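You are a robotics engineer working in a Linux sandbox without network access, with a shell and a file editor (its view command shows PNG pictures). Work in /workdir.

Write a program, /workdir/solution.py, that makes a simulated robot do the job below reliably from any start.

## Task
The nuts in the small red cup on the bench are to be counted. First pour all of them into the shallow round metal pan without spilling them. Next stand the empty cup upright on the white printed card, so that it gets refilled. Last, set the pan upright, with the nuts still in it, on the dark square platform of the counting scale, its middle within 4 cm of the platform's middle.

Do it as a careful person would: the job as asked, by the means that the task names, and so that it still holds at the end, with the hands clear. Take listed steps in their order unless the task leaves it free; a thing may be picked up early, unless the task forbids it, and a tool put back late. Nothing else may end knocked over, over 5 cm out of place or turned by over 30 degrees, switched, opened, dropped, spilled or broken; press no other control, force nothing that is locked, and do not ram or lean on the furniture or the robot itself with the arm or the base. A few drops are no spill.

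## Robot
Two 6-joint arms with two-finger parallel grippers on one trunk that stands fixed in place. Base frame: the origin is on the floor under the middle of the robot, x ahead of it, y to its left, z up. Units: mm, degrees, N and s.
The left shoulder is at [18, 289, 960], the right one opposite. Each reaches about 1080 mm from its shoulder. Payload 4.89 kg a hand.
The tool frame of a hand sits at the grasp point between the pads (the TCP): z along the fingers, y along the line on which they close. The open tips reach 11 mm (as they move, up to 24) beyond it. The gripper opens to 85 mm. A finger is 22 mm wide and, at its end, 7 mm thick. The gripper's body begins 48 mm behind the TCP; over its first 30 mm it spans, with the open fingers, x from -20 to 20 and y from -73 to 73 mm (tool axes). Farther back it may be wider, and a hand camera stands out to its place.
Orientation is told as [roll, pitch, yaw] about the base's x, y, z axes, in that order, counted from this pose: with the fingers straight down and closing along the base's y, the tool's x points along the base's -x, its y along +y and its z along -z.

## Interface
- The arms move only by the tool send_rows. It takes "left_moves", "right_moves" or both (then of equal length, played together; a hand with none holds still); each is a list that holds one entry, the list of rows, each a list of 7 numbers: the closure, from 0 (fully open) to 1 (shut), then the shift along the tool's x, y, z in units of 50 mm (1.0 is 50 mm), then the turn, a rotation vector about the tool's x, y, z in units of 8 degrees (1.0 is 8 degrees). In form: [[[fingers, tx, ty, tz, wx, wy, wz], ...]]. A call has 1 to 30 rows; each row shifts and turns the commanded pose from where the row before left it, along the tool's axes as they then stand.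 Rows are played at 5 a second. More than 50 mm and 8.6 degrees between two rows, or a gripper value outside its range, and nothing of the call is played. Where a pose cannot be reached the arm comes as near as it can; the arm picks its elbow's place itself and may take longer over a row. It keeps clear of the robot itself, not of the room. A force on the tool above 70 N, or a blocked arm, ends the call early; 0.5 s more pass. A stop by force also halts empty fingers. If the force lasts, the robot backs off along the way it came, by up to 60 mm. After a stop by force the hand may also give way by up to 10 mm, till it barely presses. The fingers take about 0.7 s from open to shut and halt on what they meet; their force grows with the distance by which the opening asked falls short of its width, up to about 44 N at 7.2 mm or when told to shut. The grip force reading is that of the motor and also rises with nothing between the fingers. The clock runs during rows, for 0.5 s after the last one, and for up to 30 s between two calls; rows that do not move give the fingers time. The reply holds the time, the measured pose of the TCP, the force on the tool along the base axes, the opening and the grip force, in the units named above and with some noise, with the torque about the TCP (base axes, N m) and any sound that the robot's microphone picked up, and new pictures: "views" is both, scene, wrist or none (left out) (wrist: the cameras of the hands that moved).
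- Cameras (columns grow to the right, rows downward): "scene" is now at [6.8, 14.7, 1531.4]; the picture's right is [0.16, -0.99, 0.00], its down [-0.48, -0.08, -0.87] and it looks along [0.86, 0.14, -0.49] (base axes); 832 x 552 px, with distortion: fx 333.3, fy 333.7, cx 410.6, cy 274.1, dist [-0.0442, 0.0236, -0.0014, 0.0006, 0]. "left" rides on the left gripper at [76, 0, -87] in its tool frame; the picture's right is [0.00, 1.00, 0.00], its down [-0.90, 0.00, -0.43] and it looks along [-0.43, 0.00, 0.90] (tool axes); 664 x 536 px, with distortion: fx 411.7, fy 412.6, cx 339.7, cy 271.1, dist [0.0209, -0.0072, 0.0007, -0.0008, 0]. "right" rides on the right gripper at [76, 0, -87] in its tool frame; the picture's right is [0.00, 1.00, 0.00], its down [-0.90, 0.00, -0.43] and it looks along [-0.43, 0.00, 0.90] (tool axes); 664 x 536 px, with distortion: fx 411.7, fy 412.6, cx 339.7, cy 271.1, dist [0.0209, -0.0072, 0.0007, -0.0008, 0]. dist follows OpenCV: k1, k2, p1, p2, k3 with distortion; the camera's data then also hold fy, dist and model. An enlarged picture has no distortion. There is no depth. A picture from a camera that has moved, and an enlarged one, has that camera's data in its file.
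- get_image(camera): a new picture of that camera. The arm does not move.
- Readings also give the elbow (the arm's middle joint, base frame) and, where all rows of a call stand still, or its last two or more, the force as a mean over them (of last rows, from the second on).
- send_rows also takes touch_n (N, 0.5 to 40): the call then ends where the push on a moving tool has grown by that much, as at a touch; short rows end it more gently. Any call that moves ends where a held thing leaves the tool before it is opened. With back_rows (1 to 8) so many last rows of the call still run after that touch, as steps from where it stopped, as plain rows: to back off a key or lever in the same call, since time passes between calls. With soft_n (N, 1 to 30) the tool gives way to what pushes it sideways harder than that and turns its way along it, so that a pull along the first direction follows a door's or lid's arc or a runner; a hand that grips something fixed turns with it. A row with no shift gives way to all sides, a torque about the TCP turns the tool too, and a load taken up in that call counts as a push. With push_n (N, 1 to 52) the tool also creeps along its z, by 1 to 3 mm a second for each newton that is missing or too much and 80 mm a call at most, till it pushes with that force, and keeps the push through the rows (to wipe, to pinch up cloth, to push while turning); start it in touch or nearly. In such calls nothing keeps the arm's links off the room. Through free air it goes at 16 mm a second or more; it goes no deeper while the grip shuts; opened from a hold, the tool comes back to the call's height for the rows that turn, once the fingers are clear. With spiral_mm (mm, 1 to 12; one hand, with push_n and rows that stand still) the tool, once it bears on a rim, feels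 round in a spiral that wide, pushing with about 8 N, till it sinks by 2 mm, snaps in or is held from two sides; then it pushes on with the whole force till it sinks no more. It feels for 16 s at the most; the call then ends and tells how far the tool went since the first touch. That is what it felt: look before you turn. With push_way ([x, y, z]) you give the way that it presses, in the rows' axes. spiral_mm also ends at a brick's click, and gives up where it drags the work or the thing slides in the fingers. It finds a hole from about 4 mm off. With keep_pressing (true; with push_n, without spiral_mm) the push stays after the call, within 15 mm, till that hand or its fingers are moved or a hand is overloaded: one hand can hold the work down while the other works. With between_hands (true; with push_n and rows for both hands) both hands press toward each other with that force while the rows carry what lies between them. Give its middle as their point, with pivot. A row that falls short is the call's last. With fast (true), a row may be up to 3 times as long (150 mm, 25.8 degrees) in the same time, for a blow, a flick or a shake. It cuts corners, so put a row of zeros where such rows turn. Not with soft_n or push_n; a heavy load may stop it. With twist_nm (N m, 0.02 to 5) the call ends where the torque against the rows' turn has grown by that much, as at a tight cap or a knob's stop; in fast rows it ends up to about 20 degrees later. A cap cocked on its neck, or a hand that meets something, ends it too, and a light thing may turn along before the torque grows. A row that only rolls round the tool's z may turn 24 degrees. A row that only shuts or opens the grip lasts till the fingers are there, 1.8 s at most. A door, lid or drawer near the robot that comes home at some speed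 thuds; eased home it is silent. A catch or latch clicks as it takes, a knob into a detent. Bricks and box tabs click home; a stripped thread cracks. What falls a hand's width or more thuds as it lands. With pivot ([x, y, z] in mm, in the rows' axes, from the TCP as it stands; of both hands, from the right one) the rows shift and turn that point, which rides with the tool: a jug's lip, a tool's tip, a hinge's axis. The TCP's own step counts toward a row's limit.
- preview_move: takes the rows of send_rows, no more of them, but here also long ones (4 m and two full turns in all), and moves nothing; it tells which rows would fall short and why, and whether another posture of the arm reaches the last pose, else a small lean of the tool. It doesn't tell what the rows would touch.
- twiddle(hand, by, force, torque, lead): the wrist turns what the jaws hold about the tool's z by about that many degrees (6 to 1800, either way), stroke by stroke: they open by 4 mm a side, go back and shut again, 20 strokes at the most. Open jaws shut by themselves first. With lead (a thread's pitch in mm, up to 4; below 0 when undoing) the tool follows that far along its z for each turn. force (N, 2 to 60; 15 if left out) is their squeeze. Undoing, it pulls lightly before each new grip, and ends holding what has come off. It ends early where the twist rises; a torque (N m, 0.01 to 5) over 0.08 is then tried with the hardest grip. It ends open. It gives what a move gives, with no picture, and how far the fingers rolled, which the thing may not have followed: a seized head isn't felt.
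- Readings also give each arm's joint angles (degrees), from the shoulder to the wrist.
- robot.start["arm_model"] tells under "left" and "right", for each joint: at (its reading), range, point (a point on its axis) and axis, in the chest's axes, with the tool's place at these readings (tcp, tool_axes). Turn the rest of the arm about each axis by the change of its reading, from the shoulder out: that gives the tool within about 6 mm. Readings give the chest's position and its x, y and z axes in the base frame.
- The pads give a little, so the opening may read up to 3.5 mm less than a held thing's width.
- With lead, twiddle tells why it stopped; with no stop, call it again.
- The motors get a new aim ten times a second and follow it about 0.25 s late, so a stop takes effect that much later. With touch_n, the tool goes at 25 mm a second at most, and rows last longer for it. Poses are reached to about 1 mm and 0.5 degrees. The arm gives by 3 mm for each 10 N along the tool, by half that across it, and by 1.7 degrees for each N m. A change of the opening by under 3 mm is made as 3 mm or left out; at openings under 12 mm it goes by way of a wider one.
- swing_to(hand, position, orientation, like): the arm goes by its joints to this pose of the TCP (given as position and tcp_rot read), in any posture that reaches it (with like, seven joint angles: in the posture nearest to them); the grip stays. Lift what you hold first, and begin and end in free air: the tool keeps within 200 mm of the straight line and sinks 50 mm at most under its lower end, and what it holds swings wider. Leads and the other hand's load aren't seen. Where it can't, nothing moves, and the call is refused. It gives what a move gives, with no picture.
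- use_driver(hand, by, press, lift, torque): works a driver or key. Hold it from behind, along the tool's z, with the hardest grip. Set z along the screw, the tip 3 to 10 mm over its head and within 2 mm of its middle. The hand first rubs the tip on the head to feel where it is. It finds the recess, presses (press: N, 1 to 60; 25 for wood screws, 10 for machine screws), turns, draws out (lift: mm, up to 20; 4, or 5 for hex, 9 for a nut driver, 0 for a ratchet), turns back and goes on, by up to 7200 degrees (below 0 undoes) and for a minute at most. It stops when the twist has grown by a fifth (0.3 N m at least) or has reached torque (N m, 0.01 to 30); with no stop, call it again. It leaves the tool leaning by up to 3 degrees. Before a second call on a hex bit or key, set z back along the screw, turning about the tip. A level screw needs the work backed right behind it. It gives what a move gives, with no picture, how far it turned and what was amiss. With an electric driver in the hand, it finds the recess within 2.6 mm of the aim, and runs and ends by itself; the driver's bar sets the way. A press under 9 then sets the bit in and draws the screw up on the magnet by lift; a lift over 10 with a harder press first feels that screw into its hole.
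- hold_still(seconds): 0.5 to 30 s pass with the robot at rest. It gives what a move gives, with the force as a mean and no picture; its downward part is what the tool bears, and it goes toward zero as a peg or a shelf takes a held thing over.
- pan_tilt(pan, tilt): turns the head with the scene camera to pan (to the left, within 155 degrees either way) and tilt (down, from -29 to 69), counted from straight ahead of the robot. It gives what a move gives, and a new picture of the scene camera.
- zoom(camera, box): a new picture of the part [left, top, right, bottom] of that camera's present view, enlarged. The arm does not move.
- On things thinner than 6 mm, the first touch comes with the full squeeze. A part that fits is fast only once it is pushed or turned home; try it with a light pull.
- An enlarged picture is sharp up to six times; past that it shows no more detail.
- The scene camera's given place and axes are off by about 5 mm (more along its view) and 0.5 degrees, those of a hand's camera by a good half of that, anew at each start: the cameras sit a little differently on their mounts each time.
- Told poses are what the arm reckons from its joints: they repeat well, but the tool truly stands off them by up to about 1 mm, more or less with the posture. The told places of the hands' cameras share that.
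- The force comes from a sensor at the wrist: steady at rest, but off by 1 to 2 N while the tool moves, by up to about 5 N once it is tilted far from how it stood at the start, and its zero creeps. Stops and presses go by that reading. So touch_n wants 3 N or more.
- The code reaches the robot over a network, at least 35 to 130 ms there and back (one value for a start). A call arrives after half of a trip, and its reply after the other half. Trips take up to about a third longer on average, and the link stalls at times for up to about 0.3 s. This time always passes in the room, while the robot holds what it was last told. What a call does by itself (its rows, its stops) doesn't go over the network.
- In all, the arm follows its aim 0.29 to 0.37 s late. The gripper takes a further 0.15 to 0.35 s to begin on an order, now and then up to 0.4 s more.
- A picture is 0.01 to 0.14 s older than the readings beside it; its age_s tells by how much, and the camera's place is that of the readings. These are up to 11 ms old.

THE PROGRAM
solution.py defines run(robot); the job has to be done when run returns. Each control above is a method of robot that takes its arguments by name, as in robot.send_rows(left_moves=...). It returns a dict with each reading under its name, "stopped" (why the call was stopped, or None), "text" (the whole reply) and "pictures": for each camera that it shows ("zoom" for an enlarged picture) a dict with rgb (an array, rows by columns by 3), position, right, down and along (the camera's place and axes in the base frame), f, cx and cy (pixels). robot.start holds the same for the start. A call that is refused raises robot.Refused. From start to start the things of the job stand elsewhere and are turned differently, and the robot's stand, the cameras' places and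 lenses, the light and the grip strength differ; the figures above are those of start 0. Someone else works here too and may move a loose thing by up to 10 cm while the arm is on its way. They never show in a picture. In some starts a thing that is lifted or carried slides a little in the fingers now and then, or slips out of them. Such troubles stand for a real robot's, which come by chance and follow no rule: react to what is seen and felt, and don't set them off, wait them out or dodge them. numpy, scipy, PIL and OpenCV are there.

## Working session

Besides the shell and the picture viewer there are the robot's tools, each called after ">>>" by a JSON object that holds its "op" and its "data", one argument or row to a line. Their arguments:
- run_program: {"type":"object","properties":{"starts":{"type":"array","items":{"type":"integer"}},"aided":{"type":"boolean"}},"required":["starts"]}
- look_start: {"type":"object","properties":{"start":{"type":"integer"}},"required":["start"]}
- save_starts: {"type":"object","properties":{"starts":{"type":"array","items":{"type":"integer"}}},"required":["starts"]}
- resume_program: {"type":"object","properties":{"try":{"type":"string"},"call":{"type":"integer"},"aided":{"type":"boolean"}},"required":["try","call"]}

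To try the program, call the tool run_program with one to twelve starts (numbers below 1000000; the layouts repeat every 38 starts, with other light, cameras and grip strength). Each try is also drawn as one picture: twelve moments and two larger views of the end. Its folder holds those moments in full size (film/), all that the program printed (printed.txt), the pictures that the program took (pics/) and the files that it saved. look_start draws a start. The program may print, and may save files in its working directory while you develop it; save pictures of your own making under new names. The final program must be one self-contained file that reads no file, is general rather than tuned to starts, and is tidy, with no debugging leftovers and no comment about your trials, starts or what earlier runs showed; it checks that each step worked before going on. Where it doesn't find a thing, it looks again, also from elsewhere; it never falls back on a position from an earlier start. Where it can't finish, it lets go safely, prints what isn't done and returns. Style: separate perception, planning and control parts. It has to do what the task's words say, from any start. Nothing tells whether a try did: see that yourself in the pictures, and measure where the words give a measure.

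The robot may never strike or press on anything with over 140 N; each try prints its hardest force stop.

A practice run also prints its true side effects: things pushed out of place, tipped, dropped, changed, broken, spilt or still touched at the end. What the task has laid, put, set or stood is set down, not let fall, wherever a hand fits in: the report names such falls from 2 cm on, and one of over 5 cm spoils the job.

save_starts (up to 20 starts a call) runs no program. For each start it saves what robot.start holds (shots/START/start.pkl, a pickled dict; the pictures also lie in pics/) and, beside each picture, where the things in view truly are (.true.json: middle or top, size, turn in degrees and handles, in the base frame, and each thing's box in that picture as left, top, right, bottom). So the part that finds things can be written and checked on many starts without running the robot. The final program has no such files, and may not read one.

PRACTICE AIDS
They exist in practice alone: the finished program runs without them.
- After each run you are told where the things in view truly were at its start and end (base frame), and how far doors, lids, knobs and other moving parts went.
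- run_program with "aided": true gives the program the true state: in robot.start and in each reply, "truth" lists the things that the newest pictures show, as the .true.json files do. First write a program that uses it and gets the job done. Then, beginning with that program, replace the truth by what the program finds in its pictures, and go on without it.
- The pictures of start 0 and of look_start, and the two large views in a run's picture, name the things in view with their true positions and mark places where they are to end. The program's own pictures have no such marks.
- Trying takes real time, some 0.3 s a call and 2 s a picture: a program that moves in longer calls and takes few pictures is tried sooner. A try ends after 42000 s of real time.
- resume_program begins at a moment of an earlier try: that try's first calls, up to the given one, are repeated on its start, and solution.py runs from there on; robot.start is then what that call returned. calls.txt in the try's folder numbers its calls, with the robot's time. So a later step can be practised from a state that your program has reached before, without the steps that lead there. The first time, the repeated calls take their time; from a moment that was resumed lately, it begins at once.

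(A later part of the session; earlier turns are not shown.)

```bash
cd /workdir && sed -n 620,1230p solution.py
```

```text
def circle_agreement(view, poses, points, tolerance, faint):
    """For points on circles around the poses' z: how well an edge runs along, from -1 to 1."""
    grey = blur(np.log(view.rgb.mean(-1) + 15.0), 1.2)
    gradient = np.gradient(grey, axis=1) + 1j * np.gradient(grey, axis=0)
    edges = (gradient / np.hypot(np.abs(gradient), faint))**2
    pixels = view.project(transform(poses, points))
    found = sample(blur(np.float32(np.dstack([edges.real, edges.imag])), tolerance), pixels)
    tangents = (view.project(transform(poses @ turn(Z, 1.0), points)) - pixels) @ [1, 1j]
    normals = -(tangents / np.maximum(np.abs(tangents), 1e-9))**2
    return (found[..., 0] * normals.real + found[..., 1] * normals.imag) * view.shows(pixels)


def nuts_in_cup(view, cup):
    """Whether small grey things show through the mouth of the cup at that pose.

    The bare floor can gleam grey too, but it does so evenly.
    """
    rgb = blur(view.rgb, 1.5)
    green = np.uint8(60 * np.log(rgb[..., 1] / 12 + 1))
    specks = cv2.absdiff(green, cv2.medianBlur(green, 41)) > 18
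    specks &= mouth_mask(view, cup) & (rgb[..., 1] > 0.5 * rgb[..., 0])
    return ndimage.binary_opening(specks, np.ones((3, 3))).sum() > 100


def nuts_in_pan(view, foot):
    """Whether the floor of the pan that stands there shows speckled instead of smooth."""
    top = TopView(view, foot[2] + 4.0, 1.0, foot, PAN.foot_radius)
    mouth = view.outline_mask(foot + ring(PAN.rim_radius - 8, PAN.height, 40))
    floor = top.seen & (level_distance(top.points, foot) < PAN.foot_radius - 8)
    floor &= sample(np.float32(mouth), view.project(top.points)) > 0.5
    grey = np.log(top.rgb.mean(-1) + 15.0)
    speckled = floor & (np.abs(blur(grey, 1.0) - blur(grey, 3.0)) > 0.06)
    return speckled.sum() > 200


def held_pan(view, tool, grasp):
    """The grasp as the hand's own camera shows it, or None if the pan is not in the hand.

    The circles of the rim and of the floor are laid over the picture's edges for all the ways in
    which the wall can sit between the pads.
    """
    circles = np.vstack([ring(PAN.rim_radius - 0.7, PAN.height, 60),
                         ring(PAN.foot_radius - 1.2, 2.0, 40)])
    weights = np.where(circles[:, 2] > 10, 1.0, 0.7)

    def poses_for(values):
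        slide, yaw, roll, sag, across = values.T
        moved = shift(slide[:, None] * Z + across[:, None] * Y)
        return tool @ moved @ turn(Z, yaw) @ turn(Y, roll) @ turn(X, sag) @ np.linalg.inv(grasp)

    steps, spread = np.array([2.0, 3.0, 3.0, 2.5, 1.5]), np.array([60.0, 40.0, 25.0, 15.0, 8.0])
    values = np.array(list(product(range(-10, 17), range(-5, 6), range(-5, 6), (-1, 0, 1), [0])))
    values = values * steps
    nudges = np.array(list(product((-1, 0, 1), repeat=5)))
    for sigma, part in ((5.0, 0.6), (3.5, 0.5), (2.5, 0.35), (1.5, 0.25), (1.0, 0.15), (1.0, 0.1)):
        agreement = circle_agreement(view, poses_for(values), circles, sigma, faint=0.015)
        score = np.average(agreement, axis=1, weights=weights)
        score *= 1 - 0.5 * np.sum((values / spread)**2, axis=1)
        leaders = values[np.argsort(-score)[:25]]
        values = (leaders[:, None] + part * steps * nudges).reshape(-1, 5)
    return np.linalg.inv(poses_for(leaders[:1])[0]) @ tool if score.max() > 0.15 else None


def bare_bench(view):
    """The pixels that have the bench's colour, in light or in shade."""
    rgb, bench = blur(view.rgb, 1.5), bench_colour(view)
    off_hue = hue_of(rgb) - hue_of(bench)
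    brightness = rgb.mean(-1) / bench.mean()
    bare = (np.abs(off_hue).max(-1) < 0.085) & (brightness > 0.45) & (brightness < 1.45)
    return cv2.morphologyEx(np.uint8(bare), cv2.MORPH_OPEN, np.ones((5, 5), np.uint8)) > 0


def bench_relief(views, known, platform):
    """How high the things that stay on the bench may reach, and which cells lie on the bench.

    A cell is taken where some view shows a strange thing on it and none shows bare bench. What
    stands there ends below the first line of sight over it that meets bare bench. The first view
    has to show the whole work area; known holds, for each view, the outlines that are not strange.
    """
    levels = np.arange(0.0, RELIEF_TOP, CELL)
    columns = np.concatenate([np.broadcast_to(GRID[:, :, None], GRID.shape[:2] + (len(levels), 2)),
                              np.broadcast_to(BENCH_Z + levels[:, None],
                                              GRID.shape[:2] + (len(levels), 1))], axis=-1)
    heights = np.full(GRID.shape[:2], RELIEF_TOP)
    strange = np.zeros(GRID.shape[:2], bool)
    on_bench = None
    for view, outlines in zip(views, known):
        explained = np.any([view.outline_mask(points, grow=12.0) for points in outlines], axis=0)
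        kinds = np.where(explained, 1, np.where(bare_bench(view), 2, 3))
        pixels = view.project(columns)
        column, row = np.moveaxis(np.clip(np.round(pixels), 0, view.size - 1).astype(int), -1, 0)
        kinds = np.where(view.shows(pixels), kinds[row, column], 0)
        bare = kinds == 2
        heights = np.minimum(heights, np.where(bare.any(-1), levels[bare.argmax(-1)], RELIEF_TOP))
        strange |= kinds[..., 0] == 3
        if on_bench is None:
            on_bench = bench_top(bare[..., 0], np.isin(kinds[..., 0], (1, 2)))
    heights = np.where(strange & on_bench, heights, 0.0)
    heights = ndimage.grey_closing(ndimage.grey_opening(heights, size=4), size=11)

    local = offsets_in(platform, columns[:, :, 0])
    for size, height in ((SCALE_SIZE, SCALE_HEIGHT),
                         (PLATFORM_SIZE, PLATFORM_Z + PLATFORM_LIP - BENCH_Z),
                         (np.subtract(PLATFORM_SIZE, 14), PLATFORM_Z - BENCH_Z)):
        heights[np.all(local <= np.divide(size, 2), axis=-1)] = height
    return heights, on_bench


def bench_top(bare, passable):
    """The cells within the outline of the largest stretch of bare bench."""
    labels, count = ndimage.label(ndimage.binary_opening(passable, iterations=2))
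    if count == 0 or not bare.any():
        raise Trouble("the bench is not in sight")
    largest = 1 + np.argmax(ndimage.sum(bare, labels, np.arange(1, count + 1)))
    cells = np.argwhere((labels == largest) & bare)[:, ::-1].astype(np.int32)
    mask = cv2.fillConvexPoly(np.zeros(bare.shape, np.uint8), cv2.convexHull(cells), 1)
    return ndimage.binary_erosion(mask, iterations=2, border_value=1)


def finger_outlines(view, camera):
    """Points around each open finger of the hand that took the view; camera is in its frame."""
    pose = shift(view.position)
    pose[:3, :3] = view.axes.T
    corners = np.array(list(product((-14.0, 14.0), (42.0, 74.0), (-45.0, 8.0))))
    return [transform(pose @ np.linalg.inv(camera), corners * [1, side, 1]) for side in (1, -1)]


# =================================================================================================
# Planning
# =================================================================================================

FULL_OPENING = 85.0
CUP_WIDTH = 66.0
LINK_RADIUS = 44.0
LEAST_EASE = 6.0        # degrees that every joint keeps in hand
SLIDE_ALLOWANCE = 26.0  # room under a carried thing, which may slide down in the fingers
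CARRY_HEIGHT = 34.0


def hand_spheres(opening):
    """Spheres (x, y, z, radius; tool frame) that cover the hand at this opening."""
    tip = np.interp(opening, [0, 30, 66, 85], [24, 22, 17, 11])
    widest = np.interp(opening, [0, 30, 85], [50, 55, 62])
    spheres = [(78, 0, -97, 20), (52, 0, -115, 9), (-42, 0, -94, 17), (-42, 0, -110, 17)]
    spheres += [(0, 0, z, 40) for z in range(-115, -230, -25)]
    spheres += [(0, y, -72, 20) for y in (-24, 0, 24)]
    for side in (-1, 1):
        spheres += [(x, side * (opening / 2 + 4), tip - back, 4)
                    for x in (-7, 7) for back in (4, 14, 24, 34)]
        knuckle, joint = np.array([opening / 2 + 19, tip - 46]), np.array([widest, tip - 97])
        for part in np.linspace(0, 1, 4):
            y, z = knuckle + part * (joint - knuckle)
            spheres += [(x, side * y, z, 10) for x in (-7, 7)]
    return np.array(spheres, float)


def loaded_hand(opening, vessel, grasp):
    """Spheres of the hand and its load. A grasp is the tool's pose in the vessel's frame."""
    load = transform(np.linalg.inv(grasp), vessel.surface())
    return np.vstack([hand_spheres(opening), np.column_stack([load, np.zeros(len(load))])])


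def vessel_distance(vessel, foot, points, filled_to):
    """Distance of the points from the wall of a standing vessel and from what it is filled with."""
    radial, height = level_distance(points, foot), points[..., 2] - foot[2]
    wall = vessel.radius_at(np.clip(height, 0, vessel.height))
    to_wall = np.hypot(radial - wall, np.maximum(height - vessel.height, 0))
    return np.where(radial < wall, np.minimum(to_wall, height - filled_to), to_wall)


@dataclass(frozen=True)
class World:
    """What is in the way: the bench with all that stays on it, and the vessels that stand there."""
    field: np.ndarray   # distance from the relief, on the relief's grid and upward from the bench
    edge: np.ndarray    # for each cell, how far the bench reaches around it
    free: np.ndarray    # the same for the bare bench
    cup: np.ndarray = None
    pan: np.ndarray = None

    @classmethod
    def from_relief(cls, heights, on_bench):
        levels = np.arange(0.0, RELIEF_TOP + 60.0, CELL)
        field = ndimage.distance_transform_edt(levels > heights[..., None], sampling=CELL)
        edge, free = (ndimage.distance_transform_edt(cells, sampling=CELL)
                      for cells in (on_bench, on_bench & (heights < LOW_RELIEF)))
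        return cls(field.astype(np.float32), edge, free)

    @staticmethod
    def index(points):
        return np.moveaxis((points - at_height(GRID[0, 0], BENCH_Z)) / CELL, -1, 0)

    def foot_of(self, vessel):
        return getattr(self, vessel.name)

    def placing(self, vessel, foot):
        """The world with the vessel standing there, or without it if foot is None."""
        return replace(self, **{vessel.name: foot})

    def inland(self, points):
        """How far inside the bench's edge the points lie."""
        return ndimage.map_coordinates(self.edge, self.index(points)[:2], order=1, mode="nearest")

    def distance(self, points):
        index = self.index(points)
        distance = ndimage.map_coordinates(self.field, index, order=1, mode="nearest")
        distance = distance + np.maximum(index[2] - self.field.shape[2], 0) * CELL
        distance = np.minimum(distance, points[..., 2] - BENCH_Z)
        if self.cup is not None:
            distance = np.minimum(distance, vessel_distance(CUP, self.cup, points, CUP.height))
        if self.pan is not None:
            distance = np.minimum(distance, vessel_distance(PAN, self.pan, points, 0.0))
        return distance


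class Planner:
    """Chooses grasps and paths for one arm and one vessel."""

    VESSEL = None
    OPENING = FULL_OPENING      # of the fingers, on their way to the vessel and from it

    def __init__(self, kinematics):
        self.kinematics = kinematics

    def stations(self, tool):
        """Where the hand stops on its way in to that grasping pose, which is the last of them."""
        raise NotImplementedError

    def judge(self, world, poses, spheres):
        """For each pose: the least gap to the world, and the joints' ease."""
        joints, links = self.kinematics.solve(poses)
        hand_gap = (world.distance(transform(poses, spheres[:, :3])) - spheres[:, 3]).min(-1)
        link_gap = world.distance(links).min(-1) - LINK_RADIUS
        return np.minimum(hand_gap, link_gap), self.kinematics.ease(joints)

    def can_follow(self, poses):
        joints = self.kinematics.solve(poses)[0]
        smooth = np.abs(np.diff(joints, axis=0)).max(initial=0) < 40
        ease = self.kinematics.ease(joints)
        return smooth and ease.min() > min(LEAST_EASE / 2, ease[0] - 1)

    def landing(self, world, foot, grasp, now):
        """The held vessel's pose on that place: as upright as the hand's room there allows."""
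        lean = rotation_between(turn(Z, heading_of(now)), now)
        poses = np.array([shift(foot) @ turn(Z, heading_of(now) + swerve) @ turn(lean, part)
                          for part in (0.0, 0.25, 0.5) for swerve in (0, 8, -8, 16, -16)])
        gap, ease = self.judge(world, poses @ grasp, hand_spheres(self.OPENING))
        leaving = self.kinematics.ease(self.kinematics.solve(self.stations(poses @ grasp)[0])[0])
        return poses[np.argmax(((gap > 0) & (ease > LEAST_EASE / 2)) * (1 + (leaving > 0)))]

    def route(self, world, start, goal, spheres, load=None):
        """Waypoints of a way that keeps clear of the world, by at least what its two ends keep.

        The way may rise over things, and may swerve into a lane nearer to the robot. With a load
        (its middle, in the tool's frame) it stays over the bench and as low as it can.
        """
        line = np.array([start, *interpolate([start, goal], 11.0, 2.5)])
        ends = np.array([start, goal])
        if load is not None:
            line[:, 2, 3] = ends[:, 2, 3].min()
        end_gaps = self.judge(world, ends, spheres)[0]
        most_swerve = 1.5 * level_distance(place_of(line)[:, None], place_of(ends)).min(1)
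        rises, steps = np.arange(0.0, 260.0, 5.0), np.arange(len(line))
        options = []
        for lane in line[:, 0, 3].max() - np.arange(0.0, 201.0, 20.0):
            swerve = np.clip(line[:, 0, 3] - lane, 0, most_swerve)
            poses = shift(rises[:, None] * Z)[:, None] @ shift(-swerve[:, None] * X) @ line
            if load is not None and swerve.any():
                inland = world.inland(transform(poses[0], load[None])[:, 0])
                if inland.min() < min(45.0, inland[0], inland[-1]):
                    break
            from_ends = np.linalg.norm(place_of(poses)[..., None, :] - place_of(ends), axis=-1)
            wanted = (end_gaps - 3 + np.maximum(from_ends - 60, 0) / 4).min(-1)
            gaps = self.judge(world, poses, spheres)[0]
            fits = free_from_above(gaps >= np.minimum(wanted, SLIDE_ALLOWANCE))
            level = (fits.argmax(0) - 4 * np.abs(steps[:, None] - steps)).max(1)
            way = poses[level, steps]
            if fits[-1].all() and self.can_follow(way):
                if load is None and not swerve.any() and not level.any():
                    return [goal]
                lengths = level_distance(place_of(way[1:]), place_of(way[:-1]))
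                cost = lengths @ (1 + rises[level[1:]] / (50.0 if load is None else 10.0))
                options.append((cost, [*way[:-1:2], way[-1], goal]))
        if not options:
            raise Trouble("there is no free way for the hand")
        return min(options, key=lambda option: option[0])[1]


def free_from_above(fits):
    """For poses at rising heights (first axis): whether each one fits, and all above it."""
    return np.logical_and.accumulate(fits[::-1], axis=0)[::-1]


def aimed(orientation, camera, target, distance):
    """The tool so turned, and placed so that its camera (a pose in its frame) faces the target."""
    seen = place_of(orientation @ camera @ shift(distance * Z))
    return shift(target - seen) @ orientation


def free_places(world, room, keep_off, toward):
    """Places with so much bare bench around them, apart from the (place, distance) pairs in
    keep_off. Those nearest to toward come first."""
    roomy = world.free[::3, ::3] > room
    places = np.column_stack([GRID[::3, ::3][roomy], np.full(roomy.sum(), BENCH_Z)])
    for place, distance in keep_off:
        places = places[level_distance(places, place) > distance]
    return places[np.argsort(level_distance(places, toward))]


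def best_heading(foot, headings, score, now):
    """The upright pose on that place with the best score, and little turned from the pose now."""
    score = score - 0.02 * angle_between(headings, heading_of(now))
    return shift(foot) @ turn(Z, headings[score.argmax()]) if np.isfinite(score.max()) else None


def side_grasp(pitch, height):
    """The tool in the cup's frame: it points along x and down by pitch, with its camera on top."""
    return shift(height * Z) @ turn(Z, 180) @ FINGERS_DOWN @ turn(Y, 90 - pitch) @ shift(-5 * Z)


@dataclass(frozen=True)
class Pour:
    tilts: np.ndarray
    cups: np.ndarray    # the cup's pose at each tilt, were its lip on the bench
    poses: np.ndarray   # the tool's pose at each tilt
    grasp: np.ndarray
    cost: float

    def between(self, first, last):
        """The poses from one tilt on to another, in either order."""
        low, high = sorted((first, last))
        chosen = self.poses[(self.tilts >= low) & (self.tilts <= high)]
        return list(chosen if first <= last else chosen[::-1])


class PourPlanner(Planner):
    """Takes the cup from the side, and pours from it."""

    VESSEL = CUP
    GRASPS = ((25, 38), (25, 46), (35, 42), (45, 44))   # pitch and height, the best first
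    HEADINGS = np.arange(-60.0, 101.0, 5.0)
    TILTS = np.arange(0.0, 141.0, 10.0)
    LIP_HEIGHTS = np.arange(60.0, 181.0, 5.0)
    LIP_SETBACK = 30.0      # the nuts leave with some speed, so the lip stays short of the middle
    HIGHEST_POUR = 100.0
    SAFE_GRASP_HEIGHTS = (22.0, 55.0)

    def stations(self, tool):
        """Above the cup's height, just short of the cup, and around it."""
        return [shift(35 * Z) @ tool @ shift(-110 * Z), tool @ shift(-45 * Z), tool]

    def headings(self, world, foot, grasp, least_gap):
        """The open hand around a cup that stands there, at each heading, and a score for each."""
        tools = shift(foot) @ turn(Z, self.HEADINGS) @ grasp
        way_in = [tools @ shift(-back * Z) for back in (0, 15, 30, 45, 70)]
        way_in += [self.stations(tools)[0], shift(2 * CARRY_HEIGHT * Z) @ tools]
        gap, ease = self.judge(world.placing(CUP, None), np.stack(way_in, axis=1),
                               hand_spheres(self.OPENING))
        gap, ease = gap.min(1), ease.min(1)
        score = np.minimum(gap, 18) + 0.15 * np.minimum(ease, 45) + 0.02 * ease
        return tools, np.where((gap > least_gap) & (ease > LEAST_EASE), score, -np.inf)

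    def grasps(self, world):
        """Ways to take world.cup, as (tool pose, grasp), the best first."""
        found = []
        for rank, (pitch, height) in enumerate(self.GRASPS):
            grasp = side_grasp(pitch, height)
            tools, score = self.headings(world, world.cup, grasp, least_gap=7.0)
            if np.isfinite(score.max()):
                found.append((score.max() - 3 * rank, tools[score.argmax()], grasp))
        return [entry[1:] for entry in sorted(found, key=lambda entry: -entry[0])]

    def standing(self, world, foot, grasp, now):
        """The held cup's pose on that place, such that the hand can leave again; or None."""
        raised = shift(max(self.SAFE_GRASP_HEIGHTS[0] + 4 - grasp[2, 3], 0) * Z) @ grasp
        score = self.headings(world, foot, raised, least_gap=1.0)[1]
        return best_heading(foot, self.HEADINGS, score, now)

    def pour(self, world, grasp):
        """The pour into world.pan that has the lip lowest, or None.

        The cup turns about its lip. The way that it pours, and where on its rim the lip lies as
        seen from the hand, are searched; for each tilt, the lip is as low as all gaps allow.
        """
        heading = azimuth_of(world.pan - self.kinematics.base)
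        from_lip = shift(-CUP.rim_radius * X - CUP.height * Z)
        options = []
        for aside, swerve in product((55, 65, 75, 85), range(-40, 41, 10)):
            lip = shift(world.pan) @ turn(Z, heading + swerve + aside)
            lip = lip @ shift(-self.LIP_SETBACK * X)
            cups = lip @ turn(Y, self.TILTS) @ from_lip @ turn(Z, -aside)
            option = self.lowest_pour(world.placing(CUP, None), cups, grasp)
            if option is not None:
                options.append(option)
        return min(options, key=lambda option: option.cost, default=None)

    def lowest_pour(self, world, cups, grasp):
        poses = shift(self.LIP_HEIGHTS[:, None] * Z)[:, None] @ cups @ grasp
        if self.kinematics.ease(self.kinematics.solve(poses)[0]).max(0).min() < LEAST_EASE:
            return None
        gap, ease = self.judge(world, poses, loaded_hand(CUP_WIDTH, CUP, grasp))
        wanted = np.interp(self.TILTS, [40, 90], [SLIDE_ALLOWANCE, 12.0])
        fits = free_from_above(gap >= wanted)
        if not fits.any(0).all():
            return None
        level, each = fits.argmax(0), np.arange(len(self.TILTS))
        level[1:-1] = np.maximum(level[1:-1], (level[:-2] + level[2:]) // 2)
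        heights, ease = self.LIP_HEIGHTS[level], ease[level, each].min()
        running = heights[(self.TILTS >= 90) & (self.TILTS <= 120)]
        if ease < LEAST_EASE or running.max() > self.HIGHEST_POUR:
            return None
        if not self.can_follow(poses[level, each]):
            return None
        cost = running.mean() + 0.2 * heights[-2:].mean() - 0.4 * min(ease, 30)
        return Pour(self.TILTS, cups, poses[level, each], grasp, cost)


def wall_grasp(height, slant, camera_side):
    """The tool in the pan's frame, pinching the wall at x and at that height.

    The fingers lie along the flared wall, slanted in its plane to give the arm more reach.
    """
    wall = shift((PAN.radius_at(height) - 2.0) * X + height * Z) @ turn(Y, PAN.flare)
    return wall @ turn(Z, 90 * camera_side) @ FINGERS_DOWN @ turn(Y, slant)


class OverheadPlanner(Planner):
    """Takes a vessel from above, and carries it upright."""

    GRASPS = ()     # each with what it costs
    HEADINGS = np.arange(0.0, 360.0, 10.0)
    BACK_OFF = 75.0

    def stations(self, tool):
        """Over the vessel, and at the grasp."""
        return [tool @ shift(-self.BACK_OFF * Z), tool]

    def headings(self, world, foot, grasp, rise):
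        """The tool at a vessel that stands there, at each heading, and a score for each."""
        tools = shift(foot) @ turn(Z, self.HEADINGS) @ grasp
        way_in = tools[:, None] @ shift(-np.linspace(0, self.BACK_OFF, 4)[:, None] * Z)
        poses = np.concatenate([way_in, (shift(rise * Z) @ tools)[:, None]], axis=1)
        gap, ease = self.judge(world.placing(self.VESSEL, None), poses, hand_spheres(self.OPENING))
        gap, ease = gap.min(1), ease.min(1)
        score = np.minimum(gap, 15) + 0.3 * np.minimum(ease, 35) + 0.02 * ease
        return tools, np.where((gap > 2) & (ease > LEAST_EASE), score, -np.inf)

    def standing(self, world, foot, grasp, now):
        """The held vessel's pose on that place, such that the hand can leave again; or None."""
        score = self.headings(world, foot, grasp, CARRY_HEIGHT)[1]
        return best_heading(foot, self.HEADINGS, score, now)

    def transfers(self, world, goal):
        """Ways to bring the vessel to the goal, as (tool at the vessel, heading at the goal,
        grasp), the best first."""
        foot = world.foot_of(self.VESSEL)
        top = max(foot[2], goal[2]) + CARRY_HEIGHT + PLATFORM_LIP
        swing = angle_between(self.HEADINGS[:, None], self.HEADINGS)
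        found = []
        for grasp, cost in self.GRASPS:
            picks, pick_score = self.headings(world, foot, grasp, top - foot[2])
            put_score = self.headings(world, goal, grasp, top - goal[2])[1]
            score = pick_score[:, None] + put_score - 0.03 * swing - cost
            score[swing > 100] = -np.inf
            for i in np.flatnonzero(np.isfinite(score.max(1))):
                found.append((score[i].max(), picks[i], self.HEADINGS[score[i].argmax()], grasp))
        return [entry[1:] for entry in sorted(found, key=lambda entry: -entry[0])]


class PanMover(OverheadPlanner):
    VESSEL = PAN
    OPENING = 30.0
    GRASPS = [(wall_grasp(36.0, slant, side), 0.2 * abs(slant))
              for slant, side in product((0, 12, -12, 22, -22), (1, -1))]
    SAFE_GRASP_HEIGHTS = (20.0, 50.0)


class CupMover(OverheadPlanner):
    VESSEL = CUP
    GRASPS = [(side_grasp(pitch, 50.0), 0.2 * abs(pitch - 75)) for pitch in (75, 90, 60, 105)]
    SAFE_GRASP_HEIGHTS = (35.0, 80.0)


class CupRighter(OverheadPlanner):
    """Takes a fallen cup from above, with the fingers so slanted that they can stand it up."""

    VESSEL = CUP
    GRASPS = [(side_grasp(pitch, 42.0), roll)   # each with the hand's roll around the lying cup
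              for roll, pitch in product((0, 12, -12, 24, -24), (35, 25, 45, 15, 55))]

    def drawn_in(self, tool):
        """The pose moved up and toward the shoulder, where the arm is free to swing."""
        place = at_height(0.75 * place_of(tool) + 0.25 * self.kinematics.base, BENCH_Z + 290.0)
        return shift(place - place_of(tool)) @ tool

    def righting(self, world, cup, places):
        """The tool at the cup that lies in that pose, the grasp, and the cup's pose standing on
        one of the places."""
        world, raised = world.placing(CUP, None), shift(CARRY_HEIGHT * Z)
        picks = []
        for grasp, roll in self.GRASPS:
            tool = cup @ turn(Z, roll) @ grasp
            way_in = tool @ shift(-np.linspace(0, self.BACK_OFF, 4)[:, None] * Z)
            poses = np.array([*way_in, raised @ tool, self.drawn_in(way_in[-1])])
            gap, ease = np.min(self.judge(world, poses, hand_spheres(self.OPENING)), axis=1)
            if gap > 2 and ease > LEAST_EASE:
                picks.append((min(gap, 10) + 0.3 * min(ease, 20), tool, grasp))
        picks.sort(key=lambda pick: -pick[0])
        for foot, (_, tool, grasp) in product(places, picks[:8]):
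            puts, score = self.headings(world, foot, grasp, CARRY_HEIGHT)
            score -= [0.1 * np.linalg.norm(rotation_between(tool, put)) for put in puts]
            for put in puts[np.argsort(-score)[:min(np.isfinite(score).sum(), 4)]]:
                away = self.stations(put)[0]
                way = [raised @ tool, raised @ put, away, self.drawn_in(away)]
                if self.can_follow(interpolate(way, 11.0, 2.5)):
                    return tool, grasp, put @ np.linalg.inv(grasp)
        raise Trouble("the hand has no room to stand the fallen cup up")


def viewpoint(kinematics, camera, target, azimuths):
    """A pose high over the bench from which the hand's camera looks down on the target."""
    for distance, azimuth in product((500.0, 560.0, 640.0), azimuths):
        lean = np.interp(distance, [500, 640], [10, 25])
        pose = aimed(turn(Z, azimuth) @ turn(Y, -lean) @ FINGERS_DOWN, camera, target, distance)
        if kinematics.ease(kinematics.solve(pose)[0]) > 2 * LEAST_EASE:
            return pose
    raise Trouble("the hand cannot get a view of that place")


# =================================================================================================
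# Control
# =================================================================================================

class Link:
    """The robot, with its newest readings."""

    def __init__(self, robot):
        self.robot = robot
        self.readings = dict(robot.start)

    def call(self, control, **arguments):
        try:
            reply = getattr(self.robot, control)(**arguments)
        except self.robot.Refused as refusal:
            raise Trouble(f"{control} was refused: {refusal}") from refusal
        self.readings.update(reply)
        return reply

    def look(self, camera):
        return View(self.call("get_image", camera=camera)["pictures"][camera])

    def look_over_bench(self, pan=0.0, tilt=42.0):
        """Turns the head, and enlarges the part of its picture that holds the work area."""
        view = View(self.call("pan_tilt", pan=pan, tilt=tilt)["pictures"]["scene"])
        corners = np.array(list(product(*WORK_AREA, (BENCH_Z, BENCH_Z + RELIEF_TOP / 2))))
        pixels = np.clip(view.project(corners), 0, view.size - 1)
        box = [int(value) for value in (*pixels.min(0), *pixels.max(0))]
        return View(self.call("zoom", camera="scene", box=box)["pictures"]["zoom"])


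class Arm:
    """One arm with its hand, the planner for its present errand, and its grasp."""

    # For each row: mm and degrees at the most.
    BRISK, LOADED, GENTLE, POURING, FEELING = (40, 7), (22, 5), (10, 3), (5, 1.5), (1.6, 1)

    def __init__(self, link, hand, planner):
        self.link, self.hand, self.planner = link, hand, planner
        self.closure = 1 - min(self.width / FULL_OPENING, 1)
        self.grasp = None
        picture = link.readings["pictures"][hand]
        camera = shift(picture["position"])
        camera[:3, :3] = np.transpose([picture["right"], picture["down"], picture["along"]])
        self.camera = np.linalg.inv(self.pose) @ camera
        self.camera_trim = np.zeros(3)

    def reading(self, name):
        return self.link.readings[f"{self.hand}_{name}"]

    @property
    def kinematics(self):
        return self.planner.kinematics

    @property
    def vessel(self):
        return self.planner.VESSEL

    @property
    def pose(self):
        return pose_from_reading(self.reading("position"), self.reading("tcp_rot"))

    @property
    def flipped(self):
        return self.reading("joint angles")[5] < 0

    @property
    def width(self):
        return self.reading("width")

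    @property
    def grips(self):
        """Whether the opening is that of a hand that holds its vessel."""
        return self.vessel.grip_widths[0] < self.width < self.vessel.grip_widths[1]

    @property
    def load_pose(self):
        return self.pose @ np.linalg.inv(self.grasp)

    def look(self):
        view = self.link.look(self.hand)
        view.position = view.position + self.pose[:3, :3] @ self.camera_trim
        return view
```

```bash
cd /workdir && sed -n 1230,1820p solution.py
```

```text
        return view

    def trim_camera(self, error):
        """Corrects the camera's place on the hand, given by how much it sees things too high."""
        self.camera_trim -= np.clip(error, -8.0, 8.0) * self.pose[2, :3]

    def send(self, rows, **options):
        return self.link.call("send_rows", **{f"{self.hand}_moves": [rows]}, **options)["stopped"]

    def follow(self, waypoints, pace, **options):
        """Plays the way through the waypoints. Returns why it was stopped, or None."""
        poses = [self.pose, *interpolate([self.pose, *waypoints], *pace)]
        rows = [[self.closure, *(place_of(np.linalg.inv(a) @ b) / 50).tolist(),
                 *(rotation_between(a, b) / 8).tolist()] for a, b in zip(poses[:-1], poses[1:])]
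        for first in range(0, len(rows), 30):
            stopped = self.send(rows[first:first + 30], **options)
            if stopped:
                return stopped
        return None

    def move(self, waypoints, pace, **options):
        """Goes through the waypoints, and checks that the tool arrived."""
        stopped = self.follow(waypoints, pace, **options)
        if stopped:
            raise Trouble(f"the {self.hand} hand was {stopped}")
        if not self.is_at(waypoints[-1]):
            raise Trouble(f"the {self.hand} hand did not get where it was sent")

    def is_at(self, pose):
        return (np.linalg.norm(place_of(self.pose) - place_of(pose)) < 6
                and np.linalg.norm(rotation_between(self.pose, pose)) < 3)

    def swing(self, planner, pose):
        """Goes to the pose by the joints, into the posture that the planner plans for."""
        self.link.call("swing_to", hand=self.hand, position=place_of(pose).tolist(),
                       orientation=orientation_reading(pose).tolist(),
                       like=planner.kinematics.seven_joints(pose))
        if not self.is_at(pose) or self.flipped != planner.kinematics.flipped:
            raise Trouble(f"the {self.hand} arm did not take up its posture")
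        self.planner = planner

    def set_opening(self, opening):
        self.closure = 1 - opening / FULL_OPENING
        self.send([[self.closure, 0, 0, 0, 0, 0, 0]])

    def wait(self, seconds):
        self.link.call("hold_still", seconds=seconds)

    def lower_onto(self, level):
        """Lowers what the hand holds till it bears on something."""
        drop = self.load_pose[2, 3] - level + SLIDE_ALLOWANCE
        if not self.follow([shift(-drop * Z) @ self.pose], self.FEELING, touch_n=self.vessel.touch):
            raise Trouble(f"what the {self.hand} hand lowered met nothing")


# =================================================================================================
# The job
# =================================================================================================

class Job:
    LEFT_REST = shift([430.0, 430.0, 1250.0]) @ FINGERS_DOWN
    RIGHT_ASIDE = shift([430.0, -430.0, 1250.0]) @ FINGERS_DOWN
    RIGHT_REST = shift([560.0, -440.0, 1130.0]) @ turn(Z, 25) @ side_grasp(30, 0)
    TRIES = 5

    def __init__(self, robot):
        left = Kinematics(robot.start, "left", flipped=False)
        self.pan_mover, self.cup_mover = PanMover(left), CupMover(left)
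        self.pourer = PourPlanner(Kinematics(robot.start, "right", flipped=True))
        self.righter = CupRighter(Kinematics(robot.start, "right", flipped=False))
        self.link = Link(robot)
        self.left = Arm(self.link, "left", self.pan_mover)
        self.right = Arm(self.link, "right", self.pourer)
        self.world = None
        self.cup = self.card = self.platform = None     # their poses, as last seen
        self.last_seen = {}     # where each thing's middle was last known to be
        self.bad_headings = []  # from which the left hand could not get hold of its vessel
        self.poured = False

    def run(self):
        steps = [("find the things", self.survey),
                 ("pour the nuts into the pan", self.pour_nuts),
                 ("stand the cup on the card", self.stand_cup_on_card),
                 ("set the pan on the scale", self.set_pan_on_scale),
                 ("leave it all in place, with the hands clear", self.finish)]
        for number, (name, step) in enumerate(steps):
            if not self.persist(name, step):
                print("Not done:", "; ".join(name for name, _ in steps[number:]))
                return
        print("Done: the nuts are in the pan, the cup is on the card, the pan is on the scale.")

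    def persist(self, name, step):
        """Does a step. After any trouble the hands are freed, and it begins anew by looking."""
        for _ in range(self.TRIES):
            try:
                step()
                return True
            except (Trouble, ArithmeticError, LookupError, ValueError, cv2.error) as trouble:
                print(f"Trying to {name}: {trouble}.")
                self.free_hands()
        return False

    # ---- Looking --------------------------------------------------------------------------------

    def survey(self):
        """Finds the four things with the head, measures them with the hands, and maps the rest."""
        self.left.move([self.LEFT_REST], Arm.BRISK)
        if not self.right.flipped:
            self.right.move([self.RIGHT_ASIDE], Arm.BRISK)
        overview = self.link.look_over_bench()
        self.right.swing(self.pourer, self.RIGHT_REST)
        rough = {name: self.spot(name, overview) for name in ("cup", "pan", "card", "platform")}
        for name, place in rough.items():
            if place is None:
                self.search(name)

        views = [overview]
        for name, azimuths in (("cup", (-30, -45, -60)), ("platform", (-35, -25, -50)),
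                               ("pan", (-60, -45, -30))):
            views.append(self.watch(self.last_seen[name], azimuths))
            if self.spot(name, views[-1]) is None:
                self.search(name)
        if rough["platform"] is not None:
            overview.position += self.last_seen["platform"] - rough["platform"]
        views.append(self.right.look())
        if self.spot("card", views[-1]) is None:
            self.spot("card", overview)

        things = [self.last_seen["cup"] + CUP.surface(), self.last_seen["pan"] + PAN.surface(),
                  transform(self.card, box_corners(CARD_SIZE, 0.0)),
                  transform(self.platform, np.vstack([
                      box_corners(PLATFORM_SIZE, PLATFORM_LIP),
                      box_corners(SCALE_SIZE, SCALE_HEIGHT) + (BENCH_Z - PLATFORM_Z) * Z]))]
        known = [things] + [things + finger_outlines(view, arm.camera) for view, arm in
                            zip(views[1:], [self.left] * 3 + [self.right])]
        self.world = replace(World.from_relief(*bench_relief(views, known, self.platform)),
                             cup=self.last_seen["cup"], pan=self.last_seen["pan"])

    def spot(self, name, view, anywhere=False):
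        """Looks for a thing in the view and notes where it is. Returns its middle, or None."""
        finder = {"cup": find_cup,
                  "pan": partial(find_pan, platform=self.platform),
                  "card": partial(find_card, cup=self.world and self.world.cup),
                  "platform": find_platform}[name]
        found = finder(view, None if anywhere else self.last_seen.get(name))
        if found is None:
            return None
        if name != "pan":
            setattr(self, name, found)
            found = at_height(cup_middle(found), BENCH_Z) if name == "cup" else place_of(found)
        self.note(name, found)
        return found

    def note(self, name, place):
        self.last_seen[name] = place
        if self.world is not None and name in ("cup", "pan"):
            self.world = replace(self.world, **{name: place})

    @property
    def cup_has_fallen(self):
        return tilt_of(self.cup) > 45

    def watch(self, target, azimuths=(-60, -70, -50, -40)):
        """Brings the left hand's camera to bear on the target, and takes a picture."""
        arm = self.left
        pose = viewpoint(arm.kinematics, arm.camera, target, azimuths)
        if np.linalg.norm(place_of(pose) - place_of(arm.pose)) > 30:
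            self.travel(arm, pose)
        if arm.grasp is None and arm.width < FULL_OPENING - 10:
            arm.set_opening(FULL_OPENING)
        return arm.look()

    def locate(self, name):
        """Where the thing is now. The left hand ends up watching it."""
        if self.spot(name, self.watch(self.last_seen[name])) is None:
            self.search(name)
            self.spot(name, self.watch(self.last_seen[name]))
        return self.last_seen[name]

    def search(self, name):
        """Looks for a thing from other sides, with the left hand and with the head."""
        self.rest(self.right)
        if name in self.last_seen:
            if self.spot(name, self.watch(self.last_seen[name], (-20, -35, -50))) is not None:
                return
        self.rest(self.left)
        views = chain((self.link.look_over_bench(pan) for pan in (0.0, -20.0, 20.0)),
                      (self.watch(np.array([740.0, y, BENCH_Z]), (-30, -50, -70))
                       for y in (300.0, 50.0, -200.0, -350.0)))
        if all(self.spot(name, view, anywhere=True) is None for view in views):
            raise Trouble(f"the {name} is nowhere in sight")

    def see_in_hand(self, arm):
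        """Measures how the vessel sits in the fingers now. Returns the picture."""
        if arm.width < arm.vessel.grip_widths[0]:
            self.note(arm.vessel.name, at_height(place_of(arm.load_pose), BENCH_Z))
            arm.grasp = None
            raise Trouble(f"the {arm.vessel.name} has slipped out of the fingers")
        view = arm.look()
        seen = (held_pan if arm.vessel is PAN else held_cup)(view, arm.pose, arm.grasp)
        if seen is not None:
            arm.grasp = seen
        return view

    # ---- Moving, with either vessel -------------------------------------------------------------

    def route(self, arm, goal):
        if self.world is None:
            return [goal]
        if arm.grasp is None:
            return arm.planner.route(self.world, arm.pose, goal, hand_spheres(arm.width))
        spheres = loaded_hand(arm.width, arm.vessel, arm.grasp)
        return arm.planner.route(self.world, arm.pose, goal, spheres,
                                 load=place_of(np.linalg.inv(arm.grasp)))

    def travel(self, arm, goal):
        """Takes the hand, and what it holds, to the goal by a free way."""
        if not arm.is_at(goal):
            arm.move(self.route(arm, goal), Arm.BRISK if arm.grasp is None else Arm.LOADED)

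    def rest(self, arm):
        """Takes the hand out of the way; the right one into its posture for side grasps."""
        if arm.planner is self.righter:
            self.travel(arm, self.righter.drawn_in(arm.pose))
            arm.swing(self.righter, self.RIGHT_ASIDE)
            arm.swing(self.pourer, self.RIGHT_REST)
        self.travel(arm, self.LEFT_REST if arm is self.left else self.RIGHT_REST)

    def approach(self, arm, tool):
        """Goes to the last stop before the grasp, looking for the vessel at each stop.

        Returns the grasping pose as corrected by those looks, or None if the vessel is elsewhere.
        """
        name, stations = arm.vessel.name, arm.planner.stations
        self.travel(arm, stations(tool)[0])
        for number in range(len(stations(tool)) - 1):
            if number:
                arm.move([stations(tool)[number]], Arm.GENTLE, touch_n=10)
            expected = self.last_seen[name]
            seen = self.spot(name, arm.look())
            if seen is None or np.linalg.norm(seen - expected) > 12:
                arm.move(stations(tool)[:1], Arm.GENTLE)
                if seen is None:
                    self.search(name)
                    self.rest(self.left)
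                return None
            tool = shift(seen - expected) @ tool
        return tool

    def lift(self, arm, grasp):
        """Lifts the vessel that the fingers have closed on, and checks that it came along.

        While the vessel still stands, its height is known, and the camera is trimmed by it.
        """
        arm.grasp = grasp
        self.world = self.world.placing(arm.vessel, None)
        self.see_in_hand(arm)
        arm.trim_camera(grasp[2, 3] - arm.grasp[2, 3])
        arm.grasp = grasp
        arm.move([shift(CARRY_HEIGHT * Z) @ arm.pose], Arm.GENTLE)
        self.check_grasp(arm)

    def check_grasp(self, arm):
        """Measures the grasp, and gives it up if it is no longer a safe one."""
        self.see_in_hand(arm)
        least, greatest = arm.planner.SAFE_GRASP_HEIGHTS
        if not (arm.grips and least < arm.grasp[2, 3] < greatest and tilt_of(arm.load_pose) < 14):
            raise Trouble(f"the {arm.vessel.name} has slid in the fingers")

    def carry(self, arm, pose):
        """Brings the held vessel to the pose. The grasp is checked before the way leads upward."""
        way = self.route(arm, pose @ arm.grasp)
        level = list(takewhile(lambda tool: tool[2, 3] < arm.pose[2, 3] + 10, way))
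        if 2 < len(level) < len(way):
            arm.move(level, Arm.LOADED)
            self.check_grasp(arm)
        self.travel(arm, pose @ arm.grasp)

    def set_down(self, arm, foot):
        """Lowers the vessel, held over that place, till it stands; lets go and draws back."""
        name = arm.vessel.name
        self.see_in_hand(arm)
        pose = arm.planner.landing(self.world, foot, arm.grasp, arm.load_pose)
        dip = arm.vessel.foot_radius * np.sin(np.radians(tilt_of(pose)))
        height = np.clip(arm.load_pose[2, 3] - foot[2], 6.0 + dip, CARRY_HEIGHT)
        arm.move([shift(height * Z) @ pose @ arm.grasp], Arm.GENTLE)
        for _ in range(3):
            arm.lower_onto(foot[2])
            self.see_in_hand(arm)
            if arm.load_pose[2, 3] < foot[2] + dip + 12:
                break
        else:
            arm.move([shift(CARRY_HEIGHT * Z) @ arm.pose], Arm.GENTLE)
            raise Trouble(f"something is in the way under the {name}")
        self.note(name, at_height(place_of(arm.load_pose), foot[2]))
        self.let_go(arm)

    def let_go(self, arm):
        arm.set_opening(arm.planner.OPENING)
        arm.grasp = None
        arm.move(arm.planner.stations(arm.pose)[-2::-1], Arm.GENTLE)

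    def places_near(self, here, vessel):
        """The places on the bench where the vessel can stand, the nearest first."""
        other = self.last_seen["cup" if vessel is PAN else "pan"]
        taken = [(other, CUP.rim_radius + PAN.rim_radius + 10)]
        return free_places(self.world, vessel.rim_radius + 12, taken, here)

    def put_back(self, arm):
        """Sets the held vessel down on the nearest place that is free for it."""
        self.see_in_hand(arm)
        here, platform = place_of(arm.load_pose), self.last_seen["platform"]
        if self.poured and arm.vessel is PAN and level_distance(here, platform) < 90:
            places = [platform]
        else:
            places = self.places_near(here, arm.vessel)[:300:2]
        for foot in places:
            if level_distance(foot, here) < 15:
                return self.set_down(arm, at_height(here, foot[2]))
            pose = arm.planner.standing(self.world, foot, arm.grasp, arm.load_pose)
            if pose is not None:
                self.travel(arm, shift(CARRY_HEIGHT * Z) @ pose @ arm.grasp)
                return self.set_down(arm, foot)
        raise Trouble(f"there is no free place for the {arm.vessel.name}")

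    def free_hands(self):
        """Sets down whatever is held, and draws hands that are low over the bench back and up."""
        for arm in (self.right, self.left):
            for _ in range(3):
                try:
                    if arm.grasp is not None:
                        self.put_back(arm)
                    elif arm.pose[2, 3] < PLATFORM_Z + 80:
                        self.let_go(arm)
                    break
                except Trouble as trouble:
                    print(f"Freeing the {arm.hand} hand: {trouble}.")

    # ---- Taking a vessel elsewhere, with the left hand ------------------------------------------

    def transfer(self, mover, goal):
        arm = self.left
        arm.planner = mover
        heading = self.take_from_above(goal)
        self.carry(arm, shift(goal + CARRY_HEIGHT * Z) @ turn(Z, heading))
        self.set_down(arm, goal)

    def plan_transfer(self, goal):
        for pick, heading, grasp in self.left.planner.transfers(self.world, goal):
            tried = np.array(self.bad_headings[-2:])
            if np.all(angle_between(heading_of(pick @ np.linalg.inv(grasp)), tried) > 35):
                return pick, heading, grasp
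        raise Trouble(f"the left hand has no room to take the {self.left.vessel.name} there")

    def take_from_above(self, goal):
        """Grasps the vessel and lifts it a little. Returns its heading for the goal."""
        arm, name = self.left, self.left.vessel.name
        for _ in range(self.TRIES):
            tool, heading, grasp = self.plan_transfer(goal)
            arm.set_opening(arm.planner.OPENING)
            tool = self.approach(arm, tool)
            if tool is not None:
                break
        else:
            raise Trouble(f"the {name} does not stay in one place")

        standing = tool @ np.linalg.inv(grasp)
        self.bad_headings.append(heading_of(standing))
        arm.move([tool @ shift(-50 * Z)], Arm.GENTLE)
        if arm.follow([tool], Arm.POURING, touch_n=6):
            arm.move([arm.pose @ shift(-4 * Z)], Arm.POURING)
        for _ in range(2):
            if np.linalg.norm(place_of(arm.pose) - place_of(tool)) > 11:
                break
            arm.set_opening(0.0)
            if arm.grips:
                self.bad_headings.pop()
                self.lift(arm, np.linalg.inv(standing) @ arm.pose)
                return heading
            arm.set_opening(arm.planner.OPENING)
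            arm.move([arm.pose @ shift(-8 * Z)], Arm.POURING)
        raise Trouble(f"the fingers did not get hold of the {name}")

    def bring_within_reach(self, mover, serves):
        """Moves a vessel to a free place near by, unless the world serves as it is."""
        if serves(self.world):
            return
        vessel = mover.VESSEL
        other = self.world.pan if vessel is CUP else self.world.cup
        taken = [(other, PAN.rim_radius + CUP.rim_radius + 60),
                 (self.last_seen["card"], vessel.rim_radius + 130)]
        toward = 0.75 * self.world.foot_of(vessel) + 0.25 * self.right.kinematics.base
        for foot in free_places(self.world, vessel.rim_radius + 25, taken, toward)[:120:3]:
            if serves(self.world.placing(vessel, foot)) and mover.transfers(self.world, foot):
                self.rest(self.right)
                self.transfer(mover, foot)
                self.locate(vessel.name)
                self.watch(self.last_seen["pan"])
                return
        raise Trouble(f"there is no place for the {vessel.name} within the right hand's reach")

    # ---- The steps ------------------------------------------------------------------------------

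    def plan_cup_grasp(self, world):
        """The best grasp from which the rest of the cup's errand can be done, or None."""
        for tool, grasp in self.pourer.grasps(world):
            if self.poured or self.pourer.pour(world, grasp):
                return tool, grasp
        return None

    def take_cup(self):
        """Grasps the cup from the side, looking again at each stop on the way in, and lifts it."""
        arm = self.right
        arm.set_opening(FULL_OPENING)
        for _ in range(self.TRIES):
            if self.cup_has_fallen:
                raise Trouble("the cup has fallen over")
            self.bring_within_reach(self.cup_mover, self.pourer.grasps)
            self.bring_within_reach(self.pan_mover, self.plan_cup_grasp)
            plan = self.plan_cup_grasp(self.world)
            tool = plan and self.approach(arm, plan[0])
            if tool is not None:
                break
        else:
            raise Trouble("the cup does not stay in one place")
        grasp = plan[1]
        arm.move([tool], Arm.GENTLE, touch_n=10)
        seen = held_cup(arm.look(), arm.pose, grasp)
        if seen is None or level_distance(place_of(seen), place_of(grasp)) > 9:
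            raise Trouble("the cup is not between the fingers")
        arm.set_opening(0.0)
        if not arm.grips:
            raise Trouble("the fingers did not close on the cup")
        self.lift(arm, grasp)

    def pour_nuts(self):
        arm = self.right
        if arm.grasp is None:
            self.locate("pan")
            self.take_cup()
        for _ in range(self.TRIES):
            pan = self.locate("pan")
            pour = self.pourer.pour(self.world, arm.grasp)
            if pour is None:
                raise Trouble("the pan is out of reach for pouring")
            self.carry(arm, pour.poses[0] @ np.linalg.inv(arm.grasp))
            if pan_stands_at(self.left.look(), pan):
                self.check_grasp(arm)
                if self.tip_cup(pour, pan):
                    break
        else:
            raise Trouble("the pan does not stay in one place")
        if nuts_in_cup(self.see_in_hand(arm), arm.load_pose):
            raise Trouble("there are still nuts in the cup")
        if not nuts_in_pan(self.left.look(), pan):
            raise Trouble("no nuts show in the pan")
        self.poured = True

    def tip_cup(self, pour, pan):
        """Tips the cup in stages and turns it back up. False if the pan was moved meanwhile."""
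        arm = self.right
        tilt = 0.0
        try:
            for next_tilt in (40.0, 70.0, 90.0, 100.0, 110.0, 120.0, 140.0):
                if np.linalg.norm(place_of(arm.grasp) - place_of(pour.grasp)) > 4:
                    refitted = self.pourer.lowest_pour(self.world, pour.cups, arm.grasp)
                    if refitted is None:
                        raise Trouble("the cup has slid in the fingers")
                    pour = refitted
                    arm.move(pour.between(tilt, tilt), Arm.POURING)
                tilt, poses = next_tilt, pour.between(tilt, next_tilt)[1:]
                arm.move(poses, Arm.POURING if tilt > 70 else Arm.GENTLE)
                if 90 < tilt <= 120:
                    arm.wait(0.5)
                view = self.see_in_hand(arm)
                if tilt <= 90 and not pan_stands_at(self.left.look(), pan):
                    return False
            for _ in range(3):
                if not nuts_in_cup(view, arm.load_pose):
                    break
                arm.move([shift(6 * Z) @ arm.pose, arm.pose] * 4, Arm.GENTLE)
                view = self.see_in_hand(arm)
            return True
        finally:
            if arm.grasp is not None:
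                reached = 10 * np.floor(tilt_of(arm.load_pose) / 10 + 0.2)
                arm.move(pour.between(max(min(reached, tilt), 0), 0), Arm.LOADED)

    def stand_cup_on_card(self):
        arm = self.right
        if arm.grasp is None:
            self.rest(arm)
            self.locate("cup")
            if self.cup_has_fallen:
                self.stand_cup_up()
            self.locate("card")
            if self.cup_is_on_card():
                return
            self.rest(self.left)
            self.take_cup()
        for _ in range(self.TRIES):
            card = self.last_seen["card"]
            pose = self.pourer.standing(self.world, card, arm.grasp, arm.load_pose)
            if pose is None:
                raise Trouble("the hand has no room to stand the cup on the card")
            self.carry(arm, shift(CARRY_HEIGHT * Z) @ pose)
            if self.card_lies_at(card):
                break
            self.rest(self.left)
        else:
            raise Trouble("the card does not stay in one place")
        self.set_down(arm, card)
        if not self.cup_is_on_card():
            raise Trouble("the cup does not stand on the card")

    def stand_cup_up(self):
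        """Takes the fallen cup from above and stands it on a free place near by."""
        arm = self.right
        tool, grasp, upright = self.righter.righting(
            self.world, self.cup, self.places_near(self.last_seen["cup"], CUP)[:160:16])
        self.rest(self.left)
        arm.set_opening(FULL_OPENING)
        arm.swing(self.righter, self.RIGHT_ASIDE)
        arm.swing(self.righter, self.righter.drawn_in(self.righter.stations(tool)[0]))
        tool = self.approach(arm, tool)
        if tool is None or not self.cup_has_fallen:
            raise Trouble("the cup does not lie where it was seen")
        arm.move([tool], Arm.GENTLE, touch_n=10)
        arm.set_opening(0.0)
        if not arm.grips:
            raise Trouble("the fingers did not close on the cup")
        arm.grasp, self.world = grasp, self.world.placing(CUP, None)
        arm.move([shift(CARRY_HEIGHT * Z) @ arm.pose], Arm.GENTLE)
        self.see_in_hand(arm)
        self.travel(arm, shift(CARRY_HEIGHT * Z) @ upright @ arm.grasp)
        self.set_down(arm, place_of(upright))
        self.rest(arm)
        self.locate("cup")

    def card_lies_at(self, place):
        """Whether the card is still under the held cup. If that hides it, the hand draws back."""
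        hidden = self.spot("card", self.watch(place)) is None
        over_card = self.right.pose
        if hidden:
            self.travel(self.right, self.pourer.stations(over_card)[0])
            self.locate("card")
        if level_distance(self.last_seen["card"], place) > 18:
            return False
        self.travel(self.right, over_card)
        return True

    def cup_is_on_card(self, overhang=6.0):
        """Whether either hand's camera shows the cup upright with its foot on the card."""
        room = np.divide(CARD_SIZE, 2) - CUP.foot_radius + overhang
        for look in (self.right.look, partial(self.watch, self.last_seen["card"])):
            view = look()
            cup, card = (self.spot(name, view) for name in ("cup", "card"))
            if cup is not None and card is not None and np.all(offsets_in(self.card, cup) < room):
                return not self.cup_has_fallen
        return False

    def set_pan_on_scale(self):
        if self.left.grasp is not None:
            self.put_back(self.left)
        self.rest(self.right)
        self.locate("pan")
        if not self.pan_is_on_platform():
            if self.last_seen["pan"][2] < PLATFORM_Z:
                self.locate("platform")
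            self.transfer(self.pan_mover, self.last_seen["platform"])
            self.locate("pan")
            if not self.pan_is_on_platform():
                raise Trouble("the pan does not stand in the middle of the platform")
        if not nuts_in_pan(self.left.look(), self.last_seen["pan"]):
            raise Trouble("no nuts show in the pan")

    def pan_is_on_platform(self):
        return level_distance(self.last_seen["pan"], self.last_seen["platform"]) < 22

    def finish(self):
        """Sees that the cup has stayed on the card, and takes both hands away."""
        if not self.cup_is_on_card(overhang=15.0):
            self.stand_cup_on_card()
        self.rest(self.right)
        self.rest(self.left)


def run(robot):
    Job(robot).run()
```

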